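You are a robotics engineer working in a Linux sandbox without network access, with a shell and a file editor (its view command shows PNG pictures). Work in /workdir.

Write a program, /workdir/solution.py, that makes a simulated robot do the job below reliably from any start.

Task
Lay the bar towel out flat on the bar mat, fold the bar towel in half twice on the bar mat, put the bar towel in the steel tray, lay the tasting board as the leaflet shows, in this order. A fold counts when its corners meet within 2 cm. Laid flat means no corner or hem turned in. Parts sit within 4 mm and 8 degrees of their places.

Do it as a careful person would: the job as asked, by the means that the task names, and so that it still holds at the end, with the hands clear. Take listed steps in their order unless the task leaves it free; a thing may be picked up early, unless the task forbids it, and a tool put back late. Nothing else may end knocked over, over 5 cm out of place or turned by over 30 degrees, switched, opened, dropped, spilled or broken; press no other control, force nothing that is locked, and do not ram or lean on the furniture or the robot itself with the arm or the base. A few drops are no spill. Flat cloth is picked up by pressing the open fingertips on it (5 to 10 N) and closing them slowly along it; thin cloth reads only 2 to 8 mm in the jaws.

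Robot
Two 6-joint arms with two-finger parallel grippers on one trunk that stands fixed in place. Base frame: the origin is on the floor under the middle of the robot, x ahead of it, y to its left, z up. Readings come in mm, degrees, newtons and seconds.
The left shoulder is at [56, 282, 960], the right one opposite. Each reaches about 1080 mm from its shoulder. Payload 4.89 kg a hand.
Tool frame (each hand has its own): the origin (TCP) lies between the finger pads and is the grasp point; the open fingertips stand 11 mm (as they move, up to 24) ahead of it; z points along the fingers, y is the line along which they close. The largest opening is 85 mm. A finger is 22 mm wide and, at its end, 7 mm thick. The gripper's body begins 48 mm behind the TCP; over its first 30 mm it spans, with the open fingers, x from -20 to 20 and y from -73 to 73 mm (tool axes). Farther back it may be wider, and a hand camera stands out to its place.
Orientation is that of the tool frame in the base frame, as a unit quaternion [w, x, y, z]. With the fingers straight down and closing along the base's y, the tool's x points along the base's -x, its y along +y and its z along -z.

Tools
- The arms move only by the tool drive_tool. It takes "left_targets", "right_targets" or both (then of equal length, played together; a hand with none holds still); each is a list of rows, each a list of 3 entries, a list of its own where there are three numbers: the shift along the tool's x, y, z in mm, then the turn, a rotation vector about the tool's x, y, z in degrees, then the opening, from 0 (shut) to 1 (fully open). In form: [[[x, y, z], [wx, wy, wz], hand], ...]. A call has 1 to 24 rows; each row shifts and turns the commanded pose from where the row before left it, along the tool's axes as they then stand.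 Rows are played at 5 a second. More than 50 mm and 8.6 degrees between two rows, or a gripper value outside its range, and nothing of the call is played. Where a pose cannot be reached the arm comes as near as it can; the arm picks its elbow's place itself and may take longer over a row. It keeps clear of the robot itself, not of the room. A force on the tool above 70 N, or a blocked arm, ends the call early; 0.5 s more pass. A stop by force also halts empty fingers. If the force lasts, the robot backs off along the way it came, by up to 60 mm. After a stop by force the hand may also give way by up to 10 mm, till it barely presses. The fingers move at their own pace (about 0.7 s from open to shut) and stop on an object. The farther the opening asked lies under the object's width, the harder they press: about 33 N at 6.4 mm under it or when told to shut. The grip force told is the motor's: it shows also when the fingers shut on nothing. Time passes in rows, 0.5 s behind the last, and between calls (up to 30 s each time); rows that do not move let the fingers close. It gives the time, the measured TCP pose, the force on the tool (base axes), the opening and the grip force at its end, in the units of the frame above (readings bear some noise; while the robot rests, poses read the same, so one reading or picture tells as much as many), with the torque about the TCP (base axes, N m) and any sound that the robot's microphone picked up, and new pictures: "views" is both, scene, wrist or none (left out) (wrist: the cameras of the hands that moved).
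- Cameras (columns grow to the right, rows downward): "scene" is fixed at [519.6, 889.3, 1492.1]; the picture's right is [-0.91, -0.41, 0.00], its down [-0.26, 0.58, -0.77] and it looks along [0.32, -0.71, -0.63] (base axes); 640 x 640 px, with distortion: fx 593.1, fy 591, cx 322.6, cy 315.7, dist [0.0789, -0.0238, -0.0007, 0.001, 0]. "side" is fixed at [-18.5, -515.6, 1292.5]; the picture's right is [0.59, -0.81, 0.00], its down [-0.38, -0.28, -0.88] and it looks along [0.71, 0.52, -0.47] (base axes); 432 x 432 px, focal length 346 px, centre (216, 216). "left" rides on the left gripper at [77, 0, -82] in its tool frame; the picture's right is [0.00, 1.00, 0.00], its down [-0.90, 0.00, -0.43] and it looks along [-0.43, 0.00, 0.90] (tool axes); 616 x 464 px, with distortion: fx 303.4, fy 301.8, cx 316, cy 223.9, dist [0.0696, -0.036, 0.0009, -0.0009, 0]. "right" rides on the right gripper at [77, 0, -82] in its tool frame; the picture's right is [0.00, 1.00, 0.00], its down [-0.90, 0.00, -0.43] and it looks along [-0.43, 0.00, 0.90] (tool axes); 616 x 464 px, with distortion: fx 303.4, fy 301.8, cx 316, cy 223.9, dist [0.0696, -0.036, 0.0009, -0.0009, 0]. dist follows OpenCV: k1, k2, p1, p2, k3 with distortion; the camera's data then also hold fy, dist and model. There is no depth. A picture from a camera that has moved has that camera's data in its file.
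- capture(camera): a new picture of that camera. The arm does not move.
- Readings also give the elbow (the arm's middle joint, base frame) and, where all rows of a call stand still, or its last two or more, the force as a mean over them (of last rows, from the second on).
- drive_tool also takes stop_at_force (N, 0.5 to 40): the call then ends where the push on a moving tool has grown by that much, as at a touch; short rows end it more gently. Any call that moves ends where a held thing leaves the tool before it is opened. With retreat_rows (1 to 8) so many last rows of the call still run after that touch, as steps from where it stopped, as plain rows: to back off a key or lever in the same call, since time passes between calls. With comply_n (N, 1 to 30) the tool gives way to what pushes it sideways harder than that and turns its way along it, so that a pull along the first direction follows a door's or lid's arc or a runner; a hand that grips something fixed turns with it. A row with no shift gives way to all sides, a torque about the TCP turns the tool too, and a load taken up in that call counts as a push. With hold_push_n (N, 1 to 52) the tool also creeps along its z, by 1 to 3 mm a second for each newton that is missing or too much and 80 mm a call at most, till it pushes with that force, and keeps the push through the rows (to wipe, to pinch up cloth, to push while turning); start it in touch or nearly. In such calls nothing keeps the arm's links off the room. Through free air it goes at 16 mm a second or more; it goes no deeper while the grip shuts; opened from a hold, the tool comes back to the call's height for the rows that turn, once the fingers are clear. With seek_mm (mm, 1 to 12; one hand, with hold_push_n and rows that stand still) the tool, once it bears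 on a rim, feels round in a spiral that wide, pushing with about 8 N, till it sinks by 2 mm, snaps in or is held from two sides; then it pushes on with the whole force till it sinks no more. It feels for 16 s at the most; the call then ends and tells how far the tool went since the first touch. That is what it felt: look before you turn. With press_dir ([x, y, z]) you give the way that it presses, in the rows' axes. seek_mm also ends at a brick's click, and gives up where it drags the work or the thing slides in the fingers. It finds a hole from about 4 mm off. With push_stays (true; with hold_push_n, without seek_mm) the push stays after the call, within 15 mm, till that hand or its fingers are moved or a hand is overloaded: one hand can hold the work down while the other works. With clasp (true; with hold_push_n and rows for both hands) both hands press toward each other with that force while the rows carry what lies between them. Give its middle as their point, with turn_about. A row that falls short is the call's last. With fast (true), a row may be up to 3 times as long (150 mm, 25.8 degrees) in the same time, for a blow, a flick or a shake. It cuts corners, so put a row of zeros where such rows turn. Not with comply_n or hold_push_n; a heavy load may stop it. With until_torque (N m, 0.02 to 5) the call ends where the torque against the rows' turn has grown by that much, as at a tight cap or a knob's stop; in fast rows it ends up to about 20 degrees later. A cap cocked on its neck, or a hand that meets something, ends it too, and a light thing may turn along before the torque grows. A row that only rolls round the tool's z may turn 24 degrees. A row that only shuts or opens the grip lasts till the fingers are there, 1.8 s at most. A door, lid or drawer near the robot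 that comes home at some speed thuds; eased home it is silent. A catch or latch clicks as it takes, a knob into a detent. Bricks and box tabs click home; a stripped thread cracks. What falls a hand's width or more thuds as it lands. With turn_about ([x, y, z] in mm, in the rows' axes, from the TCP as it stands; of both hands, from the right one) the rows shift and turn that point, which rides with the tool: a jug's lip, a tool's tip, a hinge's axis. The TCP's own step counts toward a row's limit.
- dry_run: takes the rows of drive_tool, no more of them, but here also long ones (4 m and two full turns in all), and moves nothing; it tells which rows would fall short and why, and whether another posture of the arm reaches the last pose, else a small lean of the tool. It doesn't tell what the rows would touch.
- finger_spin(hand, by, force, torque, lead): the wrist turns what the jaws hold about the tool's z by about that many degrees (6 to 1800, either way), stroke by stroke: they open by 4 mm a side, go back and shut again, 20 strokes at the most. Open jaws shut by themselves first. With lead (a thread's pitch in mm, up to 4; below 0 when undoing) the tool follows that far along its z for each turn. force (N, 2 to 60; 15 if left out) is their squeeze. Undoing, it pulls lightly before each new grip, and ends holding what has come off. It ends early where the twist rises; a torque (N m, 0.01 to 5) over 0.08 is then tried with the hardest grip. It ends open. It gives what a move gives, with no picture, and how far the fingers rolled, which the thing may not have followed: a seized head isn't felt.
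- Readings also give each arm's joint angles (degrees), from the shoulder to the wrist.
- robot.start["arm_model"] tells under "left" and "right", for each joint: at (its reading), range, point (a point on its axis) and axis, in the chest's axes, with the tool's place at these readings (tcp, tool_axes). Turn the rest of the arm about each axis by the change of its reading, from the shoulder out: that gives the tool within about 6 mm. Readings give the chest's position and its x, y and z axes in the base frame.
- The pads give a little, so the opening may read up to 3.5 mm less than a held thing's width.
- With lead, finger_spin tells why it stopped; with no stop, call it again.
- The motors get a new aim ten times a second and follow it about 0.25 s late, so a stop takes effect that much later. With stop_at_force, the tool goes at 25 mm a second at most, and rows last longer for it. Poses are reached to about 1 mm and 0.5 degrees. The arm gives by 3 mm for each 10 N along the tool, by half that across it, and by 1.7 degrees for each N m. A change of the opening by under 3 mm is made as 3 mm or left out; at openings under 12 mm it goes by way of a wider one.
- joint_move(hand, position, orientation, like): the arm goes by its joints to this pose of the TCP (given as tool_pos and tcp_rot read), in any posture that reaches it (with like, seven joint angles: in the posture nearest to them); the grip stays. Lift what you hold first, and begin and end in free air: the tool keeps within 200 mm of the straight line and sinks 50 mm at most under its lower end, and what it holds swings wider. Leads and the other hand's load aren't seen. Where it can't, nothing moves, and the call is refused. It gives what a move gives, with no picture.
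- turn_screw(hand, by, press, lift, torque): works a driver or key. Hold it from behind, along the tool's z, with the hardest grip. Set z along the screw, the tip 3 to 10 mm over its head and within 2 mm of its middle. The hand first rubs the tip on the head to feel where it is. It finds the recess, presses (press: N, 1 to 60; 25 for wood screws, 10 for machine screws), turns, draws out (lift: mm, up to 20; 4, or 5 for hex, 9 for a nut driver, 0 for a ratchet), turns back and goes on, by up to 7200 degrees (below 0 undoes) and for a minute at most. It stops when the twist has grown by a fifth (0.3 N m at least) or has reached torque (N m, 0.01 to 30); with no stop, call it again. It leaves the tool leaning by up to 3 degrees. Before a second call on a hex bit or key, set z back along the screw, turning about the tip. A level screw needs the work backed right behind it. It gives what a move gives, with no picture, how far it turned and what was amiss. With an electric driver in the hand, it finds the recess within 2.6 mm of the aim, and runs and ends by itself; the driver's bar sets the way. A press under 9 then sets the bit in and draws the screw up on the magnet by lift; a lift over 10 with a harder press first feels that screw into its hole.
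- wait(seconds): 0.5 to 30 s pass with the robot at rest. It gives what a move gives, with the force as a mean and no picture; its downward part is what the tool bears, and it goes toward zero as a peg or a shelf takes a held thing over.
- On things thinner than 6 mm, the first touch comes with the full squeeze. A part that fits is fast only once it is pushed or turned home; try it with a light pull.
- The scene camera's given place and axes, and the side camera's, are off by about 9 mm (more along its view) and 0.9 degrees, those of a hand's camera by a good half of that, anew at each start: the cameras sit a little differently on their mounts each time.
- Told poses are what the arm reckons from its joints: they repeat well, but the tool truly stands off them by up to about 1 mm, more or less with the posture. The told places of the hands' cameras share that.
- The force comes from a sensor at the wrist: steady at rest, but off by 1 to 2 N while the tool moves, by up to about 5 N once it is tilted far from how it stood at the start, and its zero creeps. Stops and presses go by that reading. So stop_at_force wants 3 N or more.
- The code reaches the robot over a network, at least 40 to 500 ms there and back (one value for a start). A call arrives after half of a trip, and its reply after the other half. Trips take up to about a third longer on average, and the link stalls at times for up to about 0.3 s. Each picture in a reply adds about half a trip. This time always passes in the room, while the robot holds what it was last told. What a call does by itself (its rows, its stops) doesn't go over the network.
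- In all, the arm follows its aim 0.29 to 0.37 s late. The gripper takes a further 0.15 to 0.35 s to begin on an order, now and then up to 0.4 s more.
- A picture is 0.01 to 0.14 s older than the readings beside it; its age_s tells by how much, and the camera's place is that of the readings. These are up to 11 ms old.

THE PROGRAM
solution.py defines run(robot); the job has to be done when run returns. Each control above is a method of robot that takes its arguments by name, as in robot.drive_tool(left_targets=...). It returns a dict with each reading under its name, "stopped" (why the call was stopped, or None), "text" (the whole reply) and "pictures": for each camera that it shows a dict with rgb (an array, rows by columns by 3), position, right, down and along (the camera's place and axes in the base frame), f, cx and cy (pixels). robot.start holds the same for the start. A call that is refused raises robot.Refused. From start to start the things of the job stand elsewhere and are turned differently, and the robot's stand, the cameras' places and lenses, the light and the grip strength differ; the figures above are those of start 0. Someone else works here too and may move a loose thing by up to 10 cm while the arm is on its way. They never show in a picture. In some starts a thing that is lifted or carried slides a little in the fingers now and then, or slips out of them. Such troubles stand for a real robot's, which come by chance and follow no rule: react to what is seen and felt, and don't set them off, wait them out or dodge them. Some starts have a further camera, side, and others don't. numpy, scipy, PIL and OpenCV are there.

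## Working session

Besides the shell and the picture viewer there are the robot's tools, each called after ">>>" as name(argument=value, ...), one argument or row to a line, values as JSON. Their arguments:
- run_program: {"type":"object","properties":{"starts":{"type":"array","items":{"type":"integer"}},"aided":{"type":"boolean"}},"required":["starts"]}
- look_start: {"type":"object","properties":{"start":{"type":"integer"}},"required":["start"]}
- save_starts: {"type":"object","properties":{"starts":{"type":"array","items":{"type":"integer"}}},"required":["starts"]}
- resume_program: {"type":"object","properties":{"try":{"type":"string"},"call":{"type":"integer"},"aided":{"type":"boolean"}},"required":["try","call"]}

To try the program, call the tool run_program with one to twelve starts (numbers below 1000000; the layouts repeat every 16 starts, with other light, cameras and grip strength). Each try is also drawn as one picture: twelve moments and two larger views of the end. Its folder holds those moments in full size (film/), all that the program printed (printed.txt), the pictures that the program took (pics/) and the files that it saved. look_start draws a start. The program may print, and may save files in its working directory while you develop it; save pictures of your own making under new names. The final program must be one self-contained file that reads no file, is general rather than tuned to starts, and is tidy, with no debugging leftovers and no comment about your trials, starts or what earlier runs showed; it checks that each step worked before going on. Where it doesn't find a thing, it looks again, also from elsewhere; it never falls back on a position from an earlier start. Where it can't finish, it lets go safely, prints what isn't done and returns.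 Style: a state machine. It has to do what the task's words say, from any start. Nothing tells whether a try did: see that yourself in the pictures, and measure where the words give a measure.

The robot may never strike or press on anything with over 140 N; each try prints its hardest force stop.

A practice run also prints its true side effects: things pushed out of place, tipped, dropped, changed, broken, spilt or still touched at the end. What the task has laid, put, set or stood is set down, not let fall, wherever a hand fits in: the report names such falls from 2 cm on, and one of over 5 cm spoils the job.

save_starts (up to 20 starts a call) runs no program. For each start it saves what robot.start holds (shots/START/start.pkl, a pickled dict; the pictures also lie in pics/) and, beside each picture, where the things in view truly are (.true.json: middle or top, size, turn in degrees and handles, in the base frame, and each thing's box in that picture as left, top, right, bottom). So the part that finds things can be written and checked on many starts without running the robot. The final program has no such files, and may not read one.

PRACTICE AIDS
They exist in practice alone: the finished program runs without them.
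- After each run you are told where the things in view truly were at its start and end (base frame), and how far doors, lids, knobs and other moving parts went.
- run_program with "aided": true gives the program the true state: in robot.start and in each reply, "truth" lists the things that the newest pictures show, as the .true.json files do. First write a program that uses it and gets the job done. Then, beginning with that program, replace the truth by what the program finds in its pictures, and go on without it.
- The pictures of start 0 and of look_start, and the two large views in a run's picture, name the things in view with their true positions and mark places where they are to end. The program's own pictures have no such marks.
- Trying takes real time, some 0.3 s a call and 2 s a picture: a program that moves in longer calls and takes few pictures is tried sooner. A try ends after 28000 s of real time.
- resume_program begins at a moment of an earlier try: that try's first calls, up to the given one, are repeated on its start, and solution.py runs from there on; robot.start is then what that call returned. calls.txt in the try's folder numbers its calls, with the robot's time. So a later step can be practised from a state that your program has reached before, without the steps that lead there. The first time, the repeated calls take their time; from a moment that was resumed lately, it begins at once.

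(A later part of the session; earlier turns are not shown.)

View /workdir/view/scene0.png

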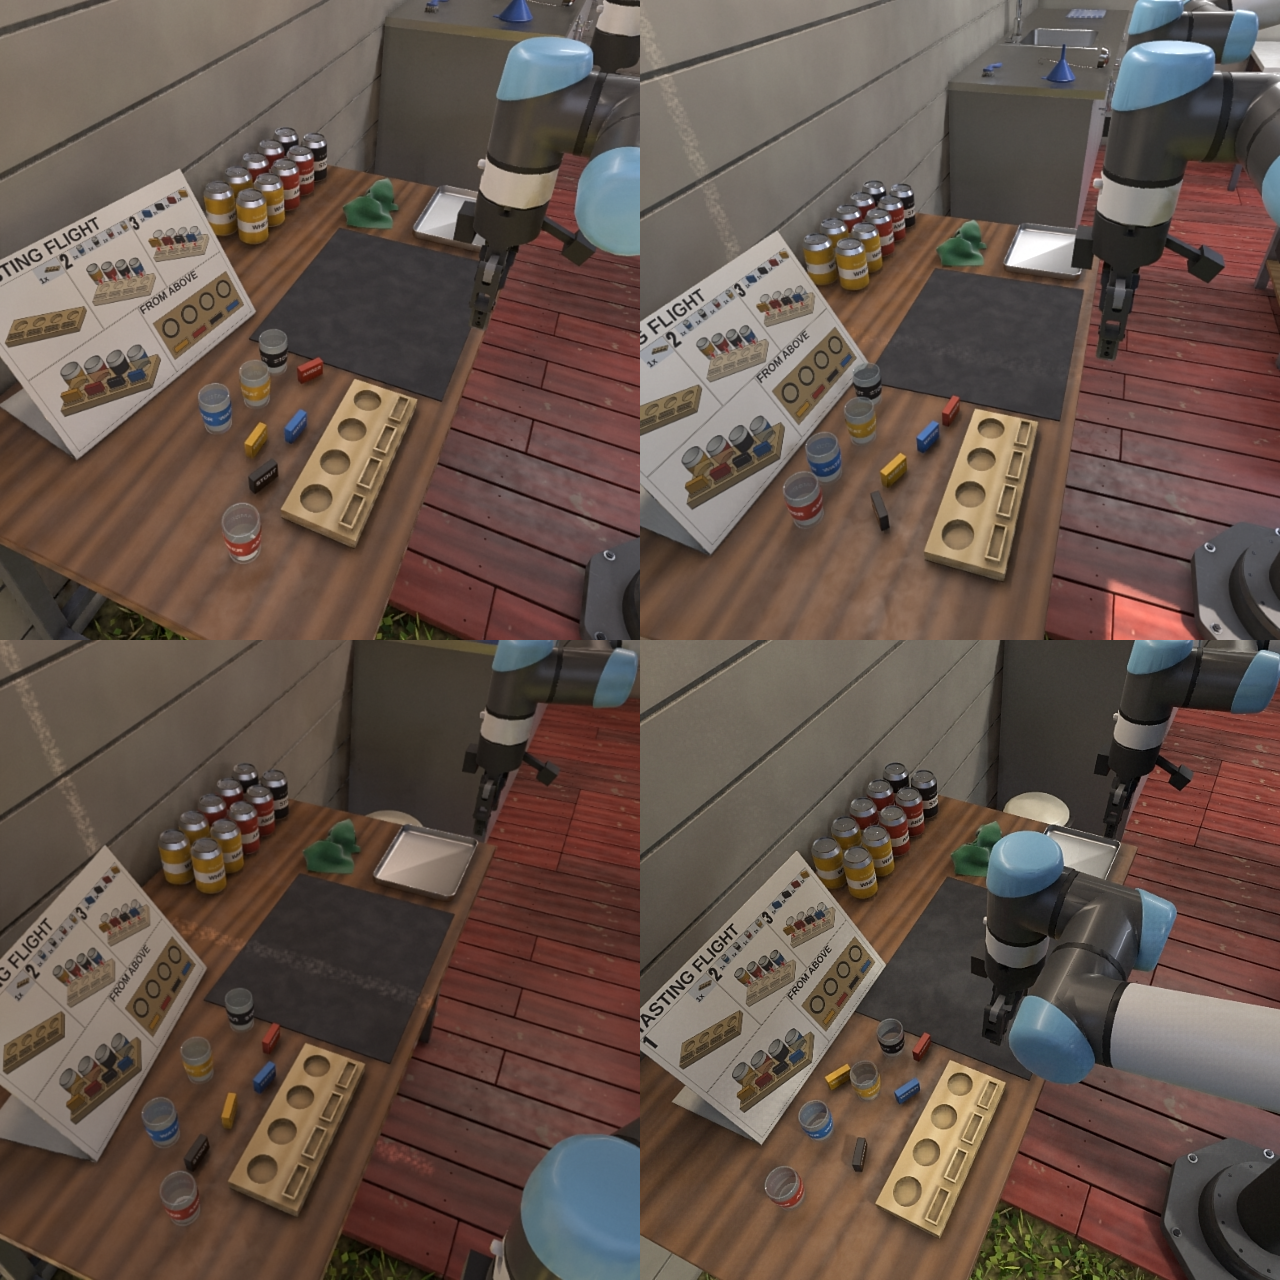

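View /workdir/view/scene1.png

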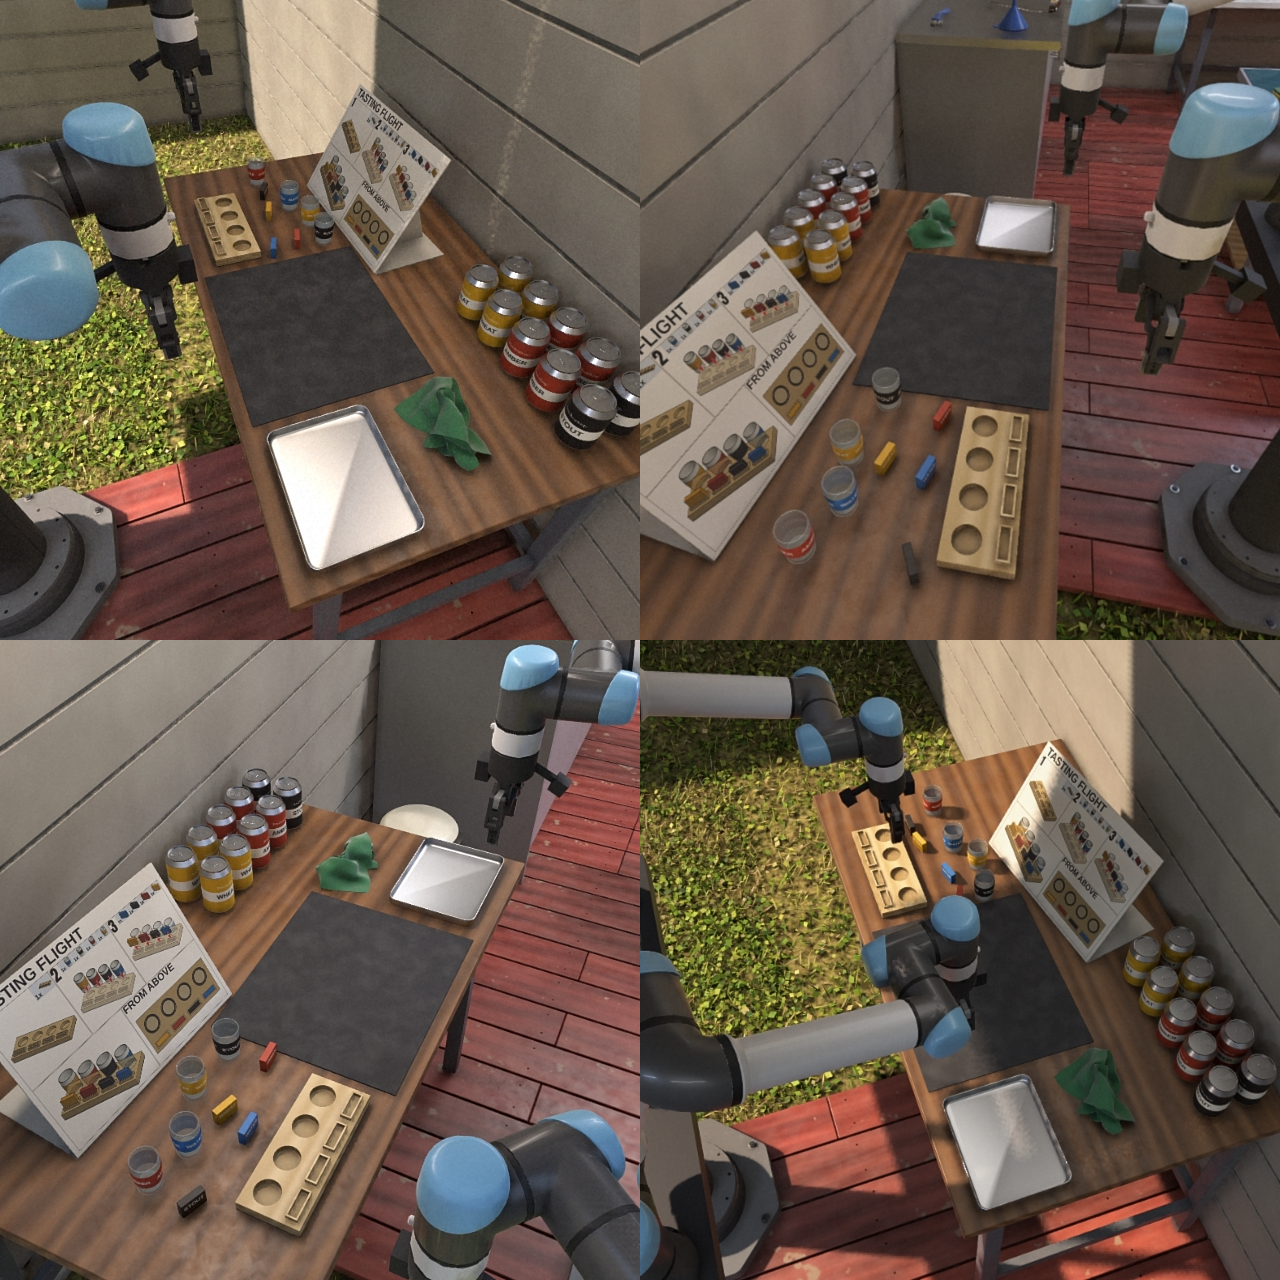

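View /workdir/view/scene2.png

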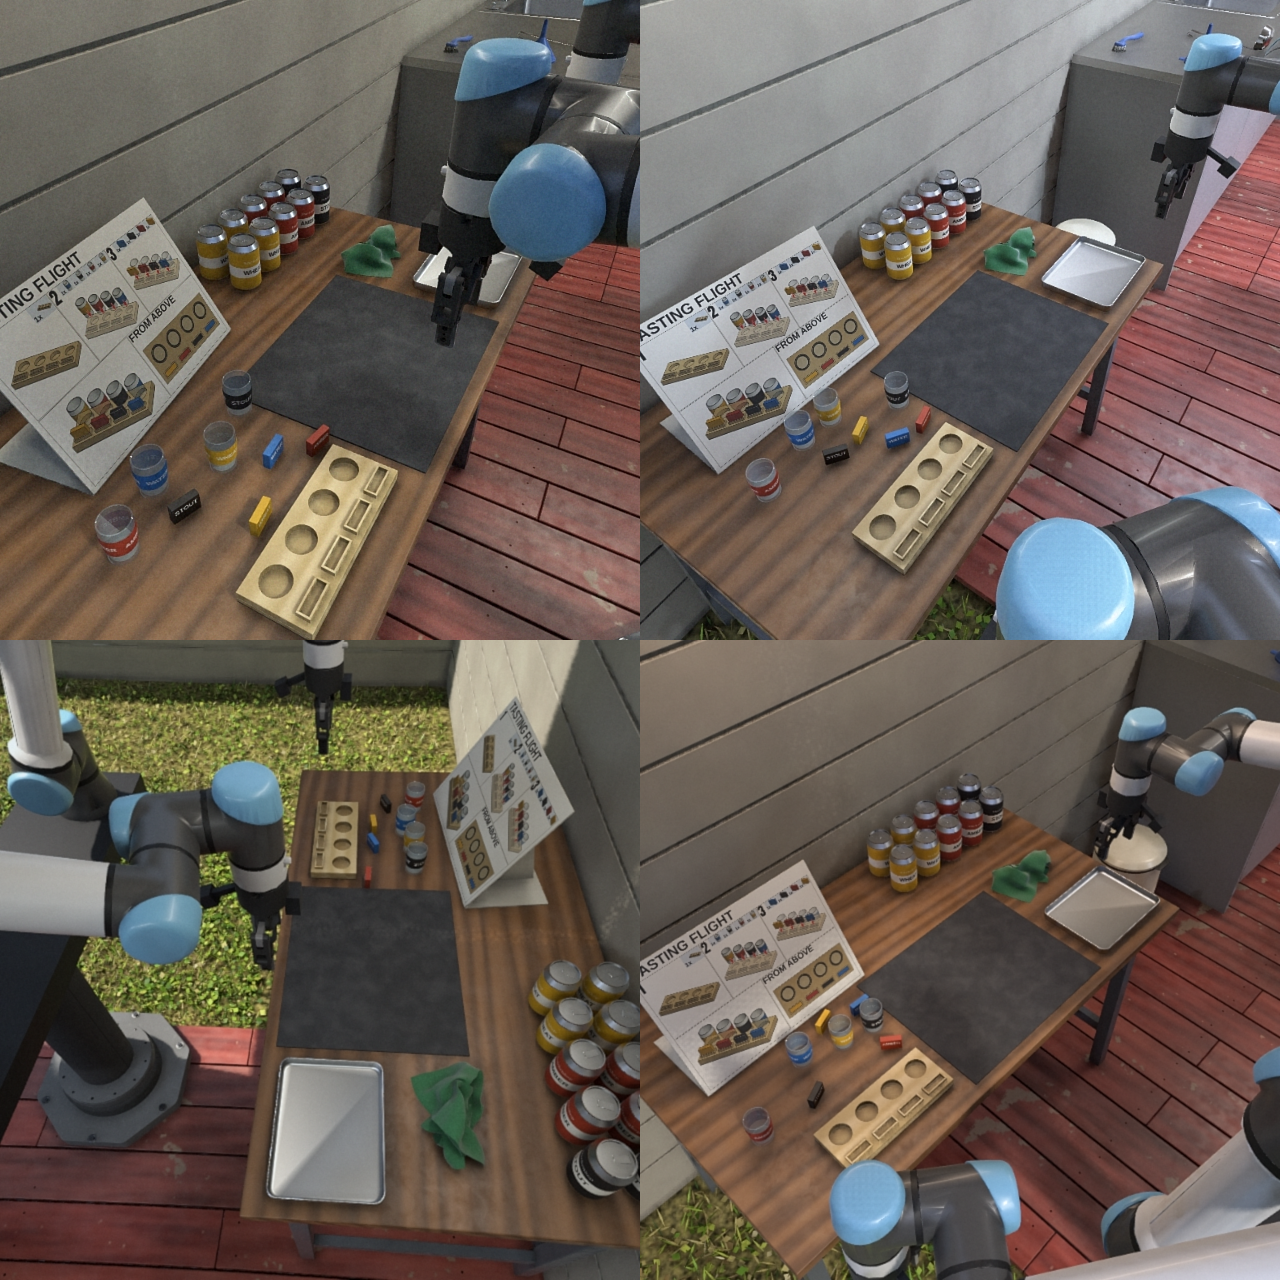

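View /workdir/view/scene3.png

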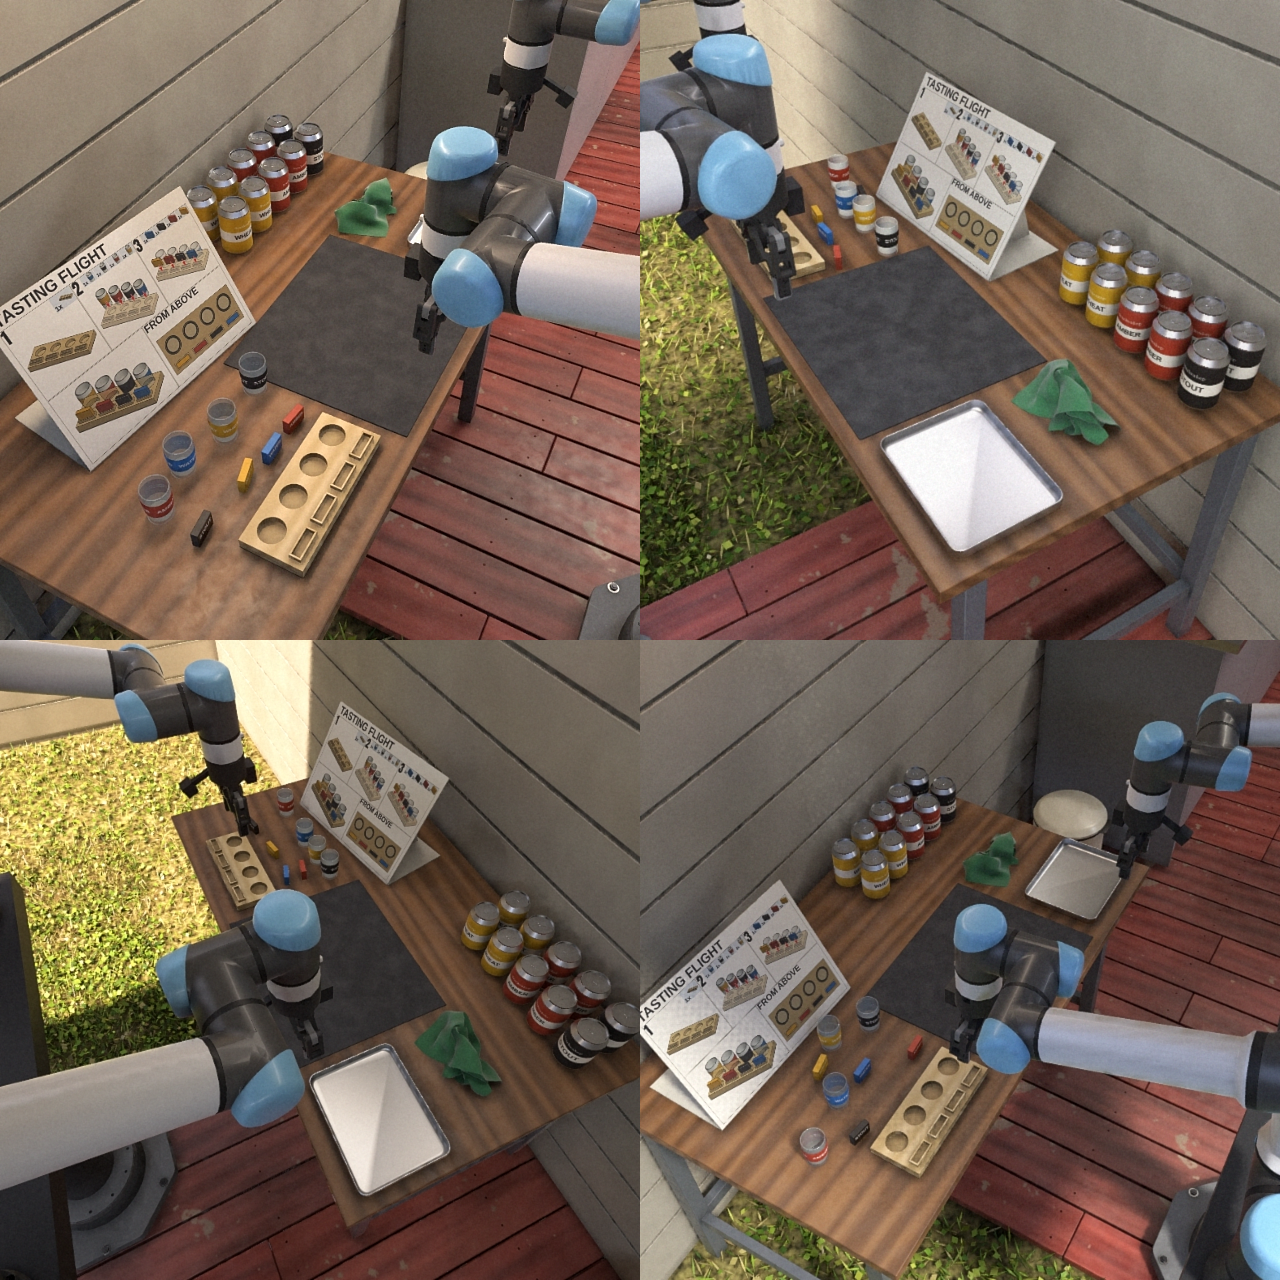

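```bash
cd /workdir; python3 - <<'E'
import json,glob
for s in range(16):
    T={}
    for f in glob.glob(f'shots/{s}/pics/*.true.json'):
        for t in json.load(open(f))['things']: T[t['name']]=t
    print('==',s)
    for n,t in T.items():
        if 'towel' in n and 'centre' in t and 'size' not in t: print('  ',n,t['centre'],t['top_z'],t['lies_open'],t['own_corners'])
        elif 'glass' in n or 'block' in n: pass
        else: print('  ',n,t.get('centre',t.get('top')),t['size'],t['yaw'])
    print('   ', ' | '.join(f"{n.split()[0]}{n.split()[-1][0]} {t['centre'][0]:.0f},{t['centre'][1]:.0f},{t['yaw']:.0f}" for n,t in T.items() if 'glass' in n or 'block' in n), set(tuple(t['size']) for n,t in T.items() if 'glass' in n or 'block' in n))
E
```

```text
== 0
   bar towel [945.0, -341.0, 761.0] 805.0 0.2 [[885.0, -362.0, 741.0], [950.0, -431.0, 759.0], [985.0, -422.0, 744.0], [872.0, -274.0, 741.0]]
   bar mat [800.0, -10.0, 744.0] [430.0, 370.0] -90.0
   towel tray [725.0, -375.0, 744.0] [234.0, 184.0] -90.0
   tasting board [705.0, 370.0, 755.0] [270.0, 110.0, 30.0] -90.0
   steel tray [725.0, -375.0, 751.0] [240.0, 190.0, 22.0] -90.0
    yellowg 897,330,-69 | yellowb 850,413,-92 | redg 783,565,-75 | redb 839,244,-122 | blackg 905,250,-104 | blackb 809,465,-112 | blueg 928,400,-86 | blueb 807,364,-97 {(45.0, 13.0, 32.0), (47.0, 47.0, 72.0)}
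== 1
   bar towel [945.0, -341.0, 761.0] 805.0 0.2 [[885.0, -362.0, 741.0], [950.0, -431.0, 759.0], [985.0, -422.0, 744.0], [872.0, -274.0, 741.0]]
   bar mat [800.0, -10.0, 744.0] [430.0, 370.0] -90.0
   towel tray [725.0, -375.0, 744.0] [234.0, 184.0] -90.0
   tasting board [705.0, 370.0, 755.0] [270.0, 110.0, 30.0] -90.0
   steel tray [725.0, -375.0, 751.0] [240.0, 190.0, 22.0] -90.0
    yellowg 930,329,-81 | yellowb 849,390,-112 | redg 944,486,-79 | redb 800,247,-99 | blackg 954,247,-100 | blackb 843,460,-49 | blueg 951,413,-109 | blueb 820,312,-109 {(45.0, 13.0, 32.0), (47.0, 47.0, 72.0)}
== 2
   bar towel [945.0, -341.0, 761.0] 805.0 0.2 [[885.0, -362.0, 741.0], [950.0, -431.0, 759.0], [985.0, -422.0, 744.0], [872.0, -274.0, 741.0]]
   bar mat [800.0, -10.0, 744.0] [430.0, 370.0] -90.0
   towel tray [725.0, -375.0, 744.0] [234.0, 184.0] -90.0
   steel tray [725.0, -375.0, 751.0] [240.0, 190.0, 22.0] -90.0
    yellowg 902,350,-88 | yellowb 817,400,-75 | redg 800,558,-74 | redb 821,246,-89 | blackg 891,227,-83 | blackb 826,482,-92 | blueg 891,470,-103 | blueb 794,323,-101 {(45.0, 13.0, 32.0), (47.0, 47.0, 72.0)}
== 3
   bar towel [945.0, -341.0, 761.0] 805.0 0.2 [[885.0, -362.0, 741.0], [950.0, -431.0, 759.0], [985.0, -422.0, 744.0], [872.0, -274.0, 741.0]]
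   bar mat [800.0, -10.0, 744.0] [430.0, 370.0] -90.0
   towel tray [725.0, -375.0, 744.0] [234.0, 184.0] -90.0
   tasting board [705.0, 370.0, 755.0] [270.0, 110.0, 30.0] -90.0
   steel tray [725.0, -375.0, 751.0] [240.0, 190.0, 22.0] -90.0
    yellowg 871,341,-93 | yellowb 929,344,-120 | redg 891,544,-57 | redb 821,230,-93 | blackg 873,248,-84 | blackb 822,449,-70 | blueg 908,436,-66 | blueb 804,319,-119 {(45.0, 13.0, 32.0), (47.0, 47.0, 72.0)}
== 4
   bar towel [945.0, -341.0, 761.0] 805.0 0.2 [[885.0, -362.0, 741.0], [950.0, -431.0, 759.0], [985.0, -422.0, 744.0], [872.0, -274.0, 741.0]]
   bar mat [800.0, -10.0, 744.0] [430.0, 370.0] -90.0
   towel tray [725.0, -375.0, 744.0] [234.0, 184.0] -90.0
   tasting board [705.0, 370.0, 755.0] [270.0, 110.0, 30.0] -90.0
   steel tray [725.0, -375.0, 751.0] [240.0, 190.0, 22.0] -90.0
    yellowg 920,331,-107 | yellowb 828,399,-109 | redg 842,567,-74 | redb 860,258,-106 | blackg 928,248,-95 | blackb 842,496,-120 | blueg 892,417,-96 | blueb 795,243,-109 {(45.0, 13.0, 32.0), (47.0, 47.0, 72.0)}
== 5
   bar towel [945.0, -341.0, 761.0] 805.0 0.2 [[885.0, -362.0, 741.0], [950.0, -431.0, 759.0], [985.0, -422.0, 744.0], [872.0, -274.0, 741.0]]
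   bar mat [800.0, -10.0, 744.0] [430.0, 370.0] -90.0
   towel tray [725.0, -375.0, 744.0] [234.0, 184.0] -90.0
   steel tray [725.0, -375.0, 751.0] [240.0, 190.0, 22.0] -90.0
   tasting board [705.0, 370.0, 755.0] [270.0, 110.0, 30.0] -90.0
    yellowg 938,353,-81 | yellowb 875,358,-107 | redg 959,512,-91 | redb 800,259,-108 | blackg 905,234,-62 | blackb 796,512,-62 | blueg 920,436,-113 | blueb 805,371,-108 {(45.0, 13.0, 32.0), (47.0, 47.0, 72.0)}
== 6
   bar towel [945.0, -341.0, 761.0] 805.0 0.2 [[885.0, -362.0, 741.0], [950.0, -431.0, 759.0], [985.0, -422.0, 744.0], [872.0, -274.0, 741.0]]
   bar mat [800.0, -10.0, 744.0] [430.0, 370.0] -90.0
   towel tray [725.0, -375.0, 744.0] [234.0, 184.0] -90.0
   steel tray [725.0, -375.0, 751.0] [240.0, 190.0, 22.0] -90.0
    yellowg 934,344,-85 | yellowb 861,363,-108 | redg 905,523,-56 | redb 848,233,-87 | blackg 923,246,-122 | blackb 822,529,-113 | blueg 883,443,-100 | blueb 808,378,-90 {(45.0, 13.0, 32.0), (47.0, 47.0, 72.0)}
== 7
   bar towel [945.0, -341.0, 761.0] 805.0 0.2 [[885.0, -362.0, 741.0], [950.0, -431.0, 759.0], [985.0, -422.0, 744.0], [872.0, -274.0, 741.0]]
   bar mat [800.0, -10.0, 744.0] [430.0, 370.0] -90.0
   towel tray [725.0, -375.0, 744.0] [234.0, 184.0] -90.0
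   tasting board [705.0, 370.0, 755.0] [270.0, 110.0, 30.0] -90.0
   steel tray [725.0, -375.0, 751.0] [240.0, 190.0, 22.0] -90.0
    yellowg 915,321,-89 | yellowb 801,424,-74 | redg 868,527,-96 | redb 838,231,-115 | blackg 898,225,-99 | blackb 796,486,-89 | blueg 878,392,-120 | blueb 837,306,-76 {(45.0, 13.0, 32.0), (47.0, 47.0, 72.0)}
== 8
   bar towel [945.0, -341.0, 761.0] 805.0 0.2 [[885.0, -362.0, 741.0], [950.0, -431.0, 759.0], [985.0, -422.0, 744.0], [872.0, -274.0, 741.0]]
   bar mat [800.0, -10.0, 744.0] [430.0, 370.0] -90.0
   towel tray [725.0, -375.0, 744.0] [234.0, 184.0] -90.0
   tasting board [705.0, 370.0, 755.0] [270.0, 110.0, 30.0] -90.0
   steel tray [725.0, -375.0, 751.0] [240.0, 190.0, 22.0] -90.0
    yellowg 902,334,-111 | yellowb 793,395,-84 | redg 935,518,-68 | redb 787,236,-101 | blackg 944,226,-124 | blackb 898,432,-110 | blueg 967,418,-104 | blueb 838,288,-87 {(45.0, 13.0, 32.0), (47.0, 47.0, 72.0)}
== 9
   bar towel [945.0, -341.0, 761.0] 805.0 0.2 [[885.0, -362.0, 741.0], [950.0, -431.0, 759.0], [985.0, -422.0, 744.0], [872.0, -274.0, 741.0]]
   bar mat [800.0, -10.0, 744.0] [430.0, 370.0] -90.0
   towel tray [725.0, -375.0, 744.0] [234.0, 184.0] -90.0
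   steel tray [725.0, -375.0, 751.0] [240.0, 190.0, 22.0] -90.0
    yellowg 965,345,-90 | yellowb 889,340,-70 | redg 944,523,-81 | redb 803,252,-75 | blackg 879,237,-52 | blackb 890,406,-126 | blueg 970,414,-100 | blueb 818,314,-124 {(45.0, 13.0, 32.0), (47.0, 47.0, 72.0)}
== 10
   bar towel [945.0, -341.0, 761.0] 805.0 0.2 [[885.0, -362.0, 741.0], [950.0, -431.0, 759.0], [985.0, -422.0, 744.0], [872.0, -274.0, 741.0]]
   bar mat [800.0, -10.0, 744.0] [430.0, 370.0] -90.0
   towel tray [725.0, -375.0, 744.0] [234.0, 184.0] -90.0
   tasting board [705.0, 370.0, 755.0] [270.0, 110.0, 30.0] -90.0
   steel tray [725.0, -375.0, 751.0] [240.0, 190.0, 22.0] -90.0
    yellowg 900,346,-101 | yellowb 801,421,-84 | redg 908,506,-63 | redb 789,228,-92 | blackg 902,275,-85 | blackb 835,509,-66 | blueg 881,413,-88 | blueb 801,350,-64 {(45.0, 13.0, 32.0), (47.0, 47.0, 72.0)}
== 11
   bar towel [945.0, -341.0, 761.0] 805.0 0.2 [[885.0, -362.0, 741.0], [950.0, -431.0, 759.0], [985.0, -422.0, 744.0], [872.0, -274.0, 741.0]]
   bar mat [800.0, -10.0, 744.0] [430.0, 370.0] -90.0
   towel tray [725.0, -375.0, 744.0] [234.0, 184.0] -90.0
   steel tray [725.0, -375.0, 751.0] [240.0, 190.0, 22.0] -90.0
    yellowg 890,323,-86 | yellowb 952,323,-68 | redg 838,567,-100 | redb 809,259,-129 | blackg 875,251,-87 | blackb 826,446,-64 | blueg 918,409,-62 | blueb 930,240,-91 {(45.0, 13.0, 32.0), (47.0, 47.0, 72.0)}
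== 12
   bar towel [945.0, -341.0, 761.0] 805.0 0.2 [[885.0, -362.0, 741.0], [950.0, -431.0, 759.0], [985.0, -422.0, 744.0], [872.0, -274.0, 741.0]]
   bar mat [800.0, -10.0, 744.0] [430.0, 370.0] -90.0
   towel tray [725.0, -375.0, 744.0] [234.0, 184.0] -90.0
   steel tray [725.0, -375.0, 751.0] [240.0, 190.0, 22.0] -90.0
   tasting board [705.0, 370.0, 755.0] [270.0, 110.0, 30.0] -90.0
    yellowg 892,340,-98 | yellowb 812,401,-74 | redg 899,512,-95 | redb 799,268,-97 | blackg 901,228,-100 | blackb 821,512,-83 | blueg 916,428,-101 | blueb 801,337,-89 {(45.0, 13.0, 32.0), (47.0, 47.0, 72.0)}
== 13
   bar towel [945.0, -341.0, 761.0] 805.0 0.2 [[885.0, -362.0, 741.0], [950.0, -431.0, 759.0], [985.0, -422.0, 744.0], [872.0, -274.0, 741.0]]
   bar mat [800.0, -10.0, 744.0] [430.0, 370.0] -90.0
   towel tray [725.0, -375.0, 744.0] [234.0, 184.0] -90.0
   tasting board [705.0, 370.0, 755.0] [270.0, 110.0, 30.0] -90.0
   steel tray [725.0, -375.0, 751.0] [240.0, 190.0, 22.0] -90.0
    yellowg 900,335,-126 | yellowb 820,411,-96 | redg 930,533,-77 | redb 791,242,-110 | blackg 901,232,-109 | blackb 945,445,-102 | blueg 892,411,-95 | blueb 806,337,-87 {(45.0, 13.0, 32.0), (47.0, 47.0, 72.0)}
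== 14
   bar towel [945.0, -341.0, 761.0] 805.0 0.2 [[885.0, -362.0, 741.0], [950.0, -431.0, 759.0], [985.0, -422.0, 744.0], [872.0, -274.0, 741.0]]
   bar mat [800.0, -10.0, 744.0] [430.0, 370.0] -90.0
   towel tray [725.0, -375.0, 744.0] [234.0, 184.0] -90.0
   steel tray [725.0, -375.0, 751.0] [240.0, 190.0, 22.0] -90.0
   tasting board [705.0, 370.0, 755.0] [270.0, 110.0, 30.0] -90.0
    yellowg 914,320,-91 | yellowb 810,396,-79 | redg 912,545,-81 | redb 857,290,-104 | blackg 921,257,-91 | blackb 795,516,-79 | blueg 911,400,-94 | blueb 808,289,-110 {(45.0, 13.0, 32.0), (47.0, 47.0, 72.0)}
== 15
   bar towel [945.0, -341.0, 761.0] 805.0 0.2 [[885.0, -362.0, 741.0], [950.0, -431.0, 759.0], [985.0, -422.0, 744.0], [872.0, -274.0, 741.0]]
   bar mat [800.0, -10.0, 744.0] [430.0, 370.0] -90.0
   towel tray [725.0, -375.0, 744.0] [234.0, 184.0] -90.0
   tasting board [705.0, 370.0, 755.0] [270.0, 110.0, 30.0] -90.0
   steel tray [725.0, -375.0, 751.0] [240.0, 190.0, 22.0] -90.0
    yellowg 975,332,-84 | yellowb 953,400,-77 | redg 845,563,-105 | redb 809,262,-86 | blackg 932,251,-113 | blackb 798,485,-99 | blueg 881,442,-103 | blueb 873,365,-89 {(45.0, 13.0, 32.0), (47.0, 47.0, 72.0)}
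```

```bash
cd /workdir; python3 -c "
from PIL import Image
im=Image.open('shots/12/pics/000_scene.png').crop((0,170,280,480)).resize((1120,1240),Image.LANCZOS); im.save('view/leaf.png')
im=Image.new('RGB',(616*3,464*3))
for i,s in enumerate([1,3,7,10,13,14,15,4,8]):
    im.paste(Image.open(f'shots/{s}/pics/000_left.png'),((i%3)*616,(i//3)*464))
im.save('view/left.png')
"; python3 -c "import mujoco; print(mujoco.__version__)"
```

```text
3.10.0
```

View /workdir/view/leaf.png

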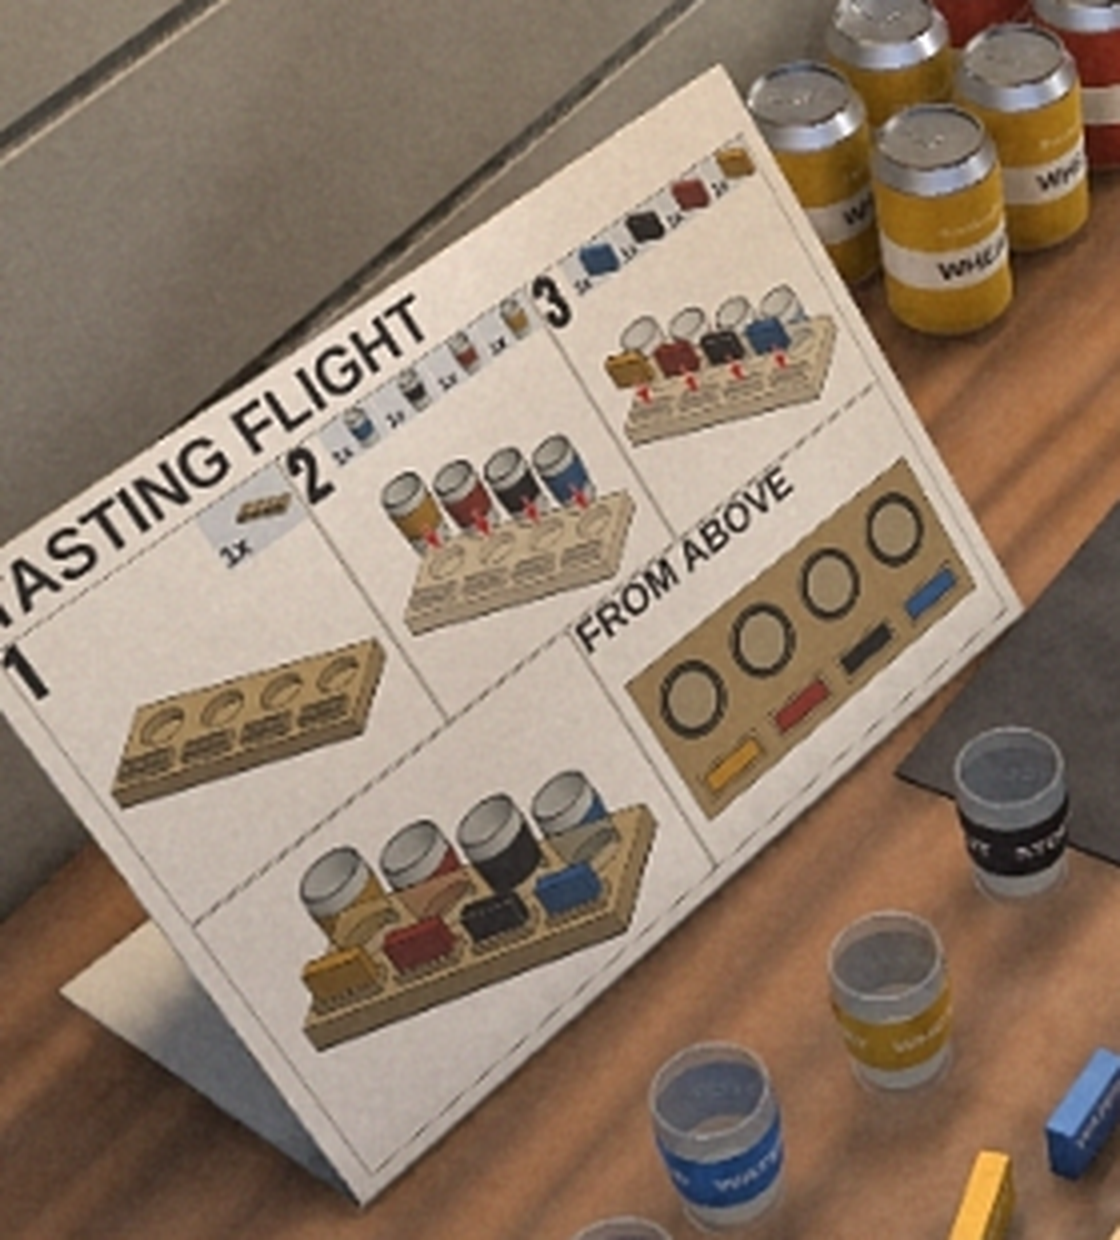

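View /workdir/view/left.png

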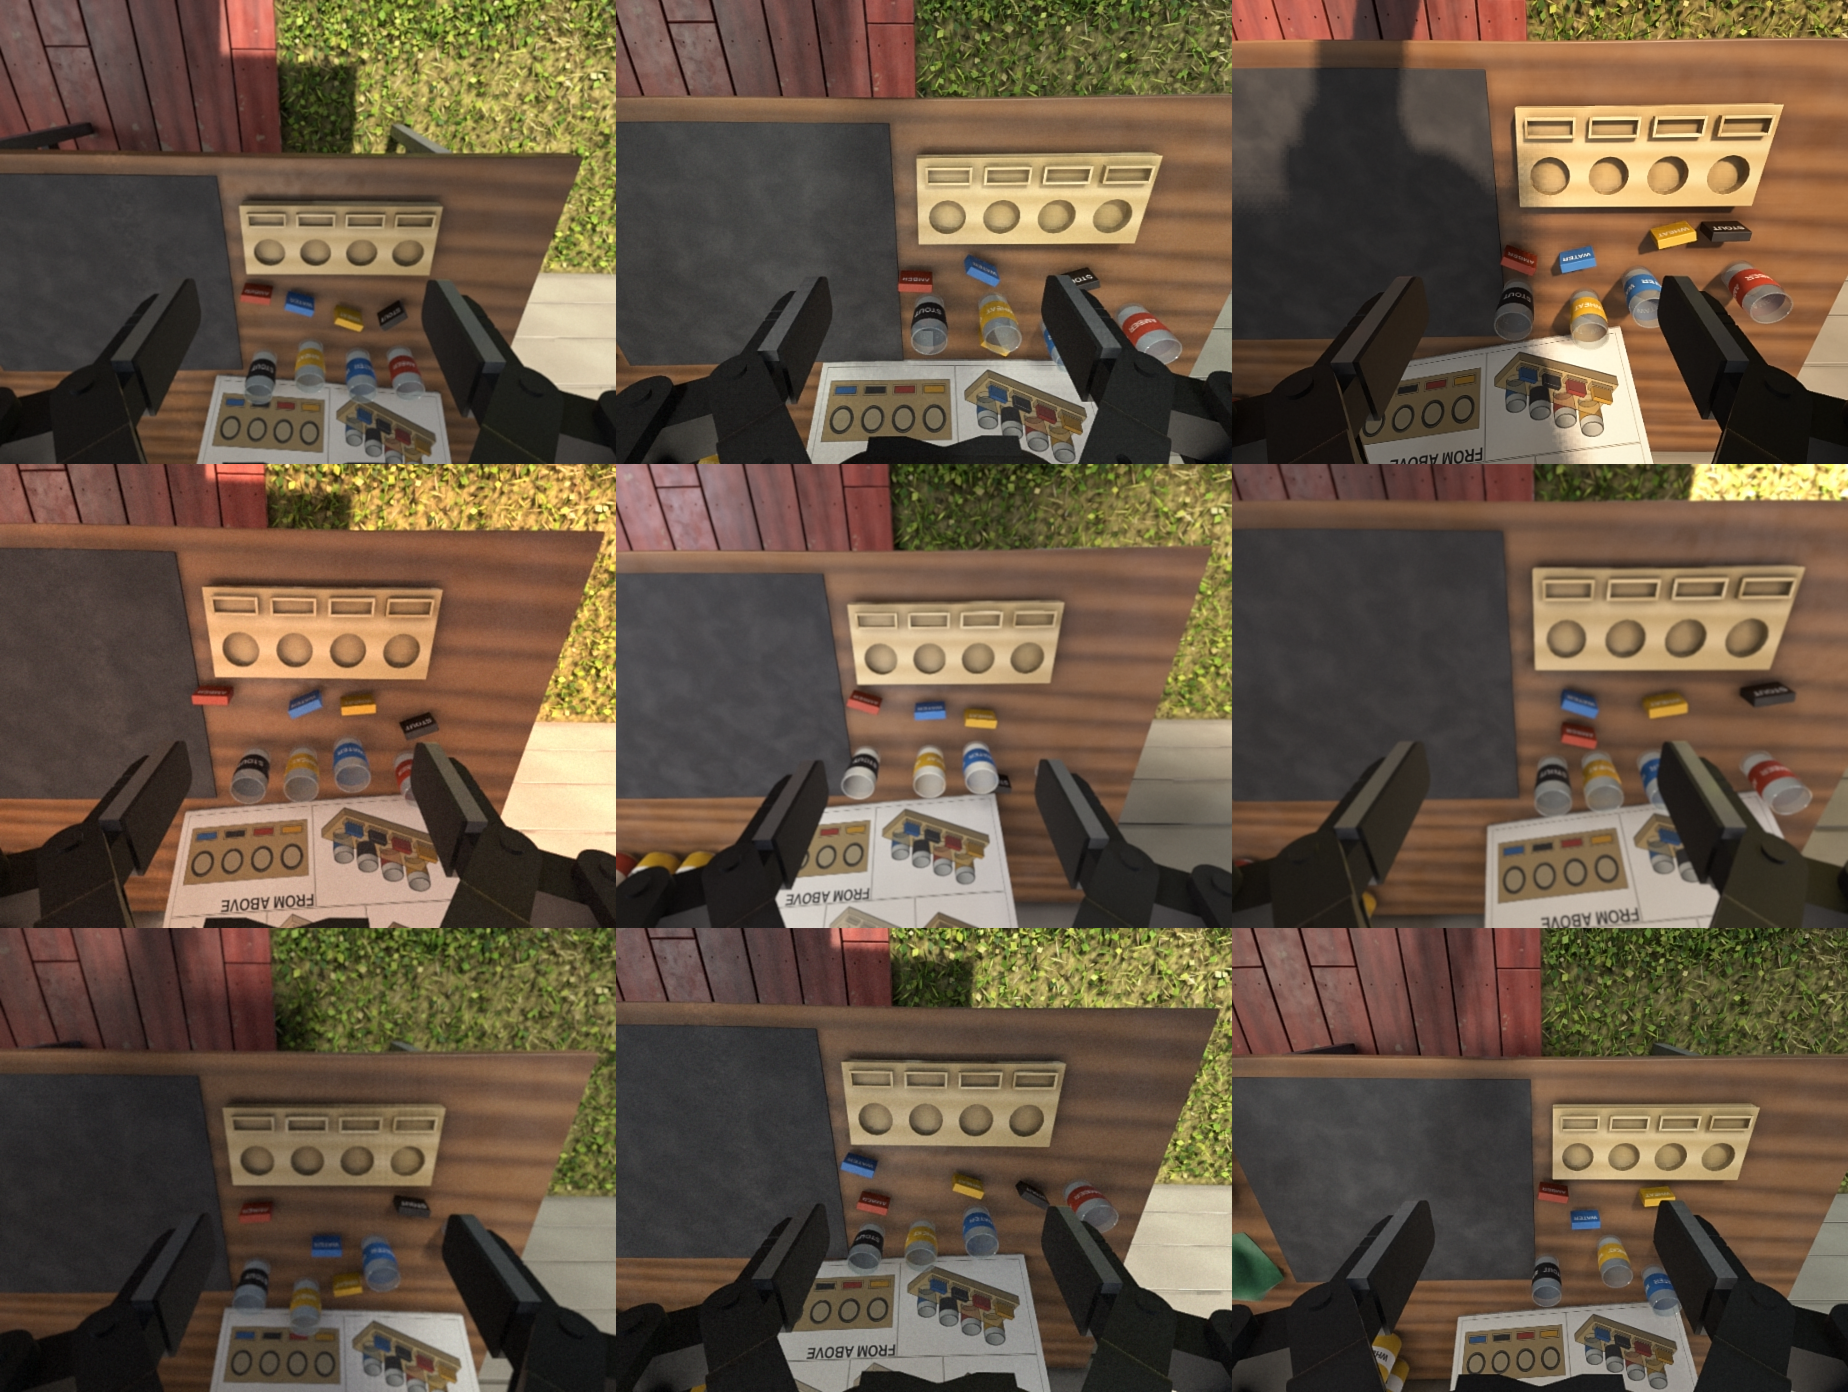

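```bash
cd /workdir; mkdir -p dev; cat > dev/base.py <<'E'
import math, time
import numpy as np, cv2
from scipy.spatial.transform import Rotation as Rot

def quat_R(q): return Rot.from_quat([q[1],q[2],q[3],q[0]]).as_matrix()
def R_quat(R):
    x,y,z,w=Rot.from_matrix(R).as_quat(); return [float(w),float(x),float(y),float(z)]
def rot(axis,deg):
    a=np.asarray(axis,float); return Rot.from_rotvec(a/np.linalg.norm(a)*math.radians(deg)).as_matrix()
DOWN=np.diag([-1.,1.,-1.])
def down(yaw=0,tilt=0,roll=0):
    return rot([0,0,1],yaw)@rot([0,1,0],-tilt)@rot([1,0,0],roll)@DOWN

class Rig:
    def __init__(s,robot):
        s.r=robot; s.last=robot.start; s.grip={}; s.pose={}
        s.take(robot.start)
        for h in ('left','right'): s.grip[h]=1.0 if robot.start[h+'_opening']>80 else 0.0
    def take(s,rep):
        s.last=rep
        for h in ('left','right'):
            if h+'_tool_pos' in rep: s.pose[h]=(np.array(rep[h+'_tool_pos'],float),quat_R(rep[h+'_tcp_rot']))
        return rep
    def move(s,left=None,right=None,step=40,turn=8,views='none',n=None,hold=0,**kw):
        goals={h:g for h,g in (('left',left),('right',right)) if g is not None}
        N=1; G={}
        for h,g in goals.items():
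            p0,R0=s.pose[h]
            p=p0 if g.get('p') is None else np.array(g['p'],float)
            if 'd' in g: p=p0+np.array(g['d'],float)
            R=g.get('R',R0); o=g.get('o',s.grip[h])
            rv=Rot.from_matrix(R0.T@R).as_rotvec()
            N=max(N,math.ceil(np.linalg.norm(p-p0)/step),math.ceil(np.degrees(np.linalg.norm(rv))/turn))
            G[h]=(p0,R0,p,rv,s.grip[h],o)
        N=max(N,n or 1); rows={}
        for h,(p0,R0,p,rv,o0,o) in G.items():
            L=[]
            for i in range(N):
                Ri=R0@Rot.from_rotvec(rv*i/N).as_matrix()
                L.append([(Ri.T@(p-p0)/N).tolist(),(np.degrees(rv)/N).tolist(),float(o0+(o-o0)*(i+1)/N)])
            L+= [[[0,0,0],[0,0,0],float(o)]]*hold
            rows[h]=L; s.grip[h]=o
        N+=hold
        for i in range(0,N,24):
            a={h+'_targets':L[i:i+24] for h,L in rows.items()}
            v=views if i+24>=N else 'none'
            rep=s.take(s.r.drive_tool(views=v,**a,**kw))
            if rep['stopped']: print('STOPPED',rep['stopped']); break
        return rep
    def say(s,tag=''):
        r=s.last
        print(tag,'t',r.get('time'),*[f"| {h[0]} {r[h+'_tool_pos']} F{r[h+'_ft_force']} o{r[h+'_opening']} g{r[h+'_grip_force']}" for h in ('left','right') if h+'_tool_pos' in r])
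        for t in r.get('truth',[]) if isinstance(r.get('truth'),list) else []:
            if t['name']=='bar towel': print('    ',{k:v for k,v in t.items() if k not in('name','box','corners')})
E
cat > solution.py <<'E'
import sys,os,time
sys.path.insert(0,'/workdir/dev')
print(os.getcwd(), os.listdir('.'), os.path.exists('/workdir/dev'))
from base import *
def run(robot):
    g=Rig(robot); t0=time.time()
    print(type(robot.start.get('truth')), list(robot.start))
    r=g.move(left=dict(p=[760,370,950],R=down()),right=dict(p=[900,-340,900],R=down()),views='wrist'); g.say('a'); print(time.time()-t0)
    print(r['text']); print(list(r)); print(r.get('truth'))
    r=g.move(left=dict(p=[880,330,950],R=down(0,25)),right=dict(p=[900,-340,900],R=down(90)),views='wrist'); g.say('b'); print(time.time()-t0)
    r=g.move(left=dict(p=[700,370,830],R=down(0,-20)),right=dict(p=[880,-340,900],R=down(-90)),views='wrist'); g.say('c'); print(time.time()-t0)
    r=g.move(left=dict(p=[600,300,1000],R=down()),right=dict(p=[880,-285,850],R=down(0),o=0.5)); g.say('d'); print(time.time()-t0)
    r=g.move(right=dict(p=[880,-285,745]),stop_at_force=6); g.say('e'); print(time.time()-t0); print(r['text'])
    r=g.move(right=dict(o=0),n=8,hold_push_n=6,views='wrist'); g.say('f'); print(time.time()-t0);print(r['text'])
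    r=g.move(right=dict(d=[-60,0,250]),step=25,views='both'); g.say('g'); print(time.time()-t0)
    r=g.move(right=dict(p=[780,-60,1200]),left=dict(p=[700,250,1000],R=down(-90,60)),step=25,views='both'); g.say('h'); print(time.time()-t0)
    r=robot.wait(seconds=3); print(time.time()-t0)
    r=robot.capture(camera='left'); print(r['text'], list(r)); print(time.time()-t0)
    print(robot.dry_run(right_targets=[[[-400,0,400],[0,0,0],0]]))
E
```

```text
(no output)
```

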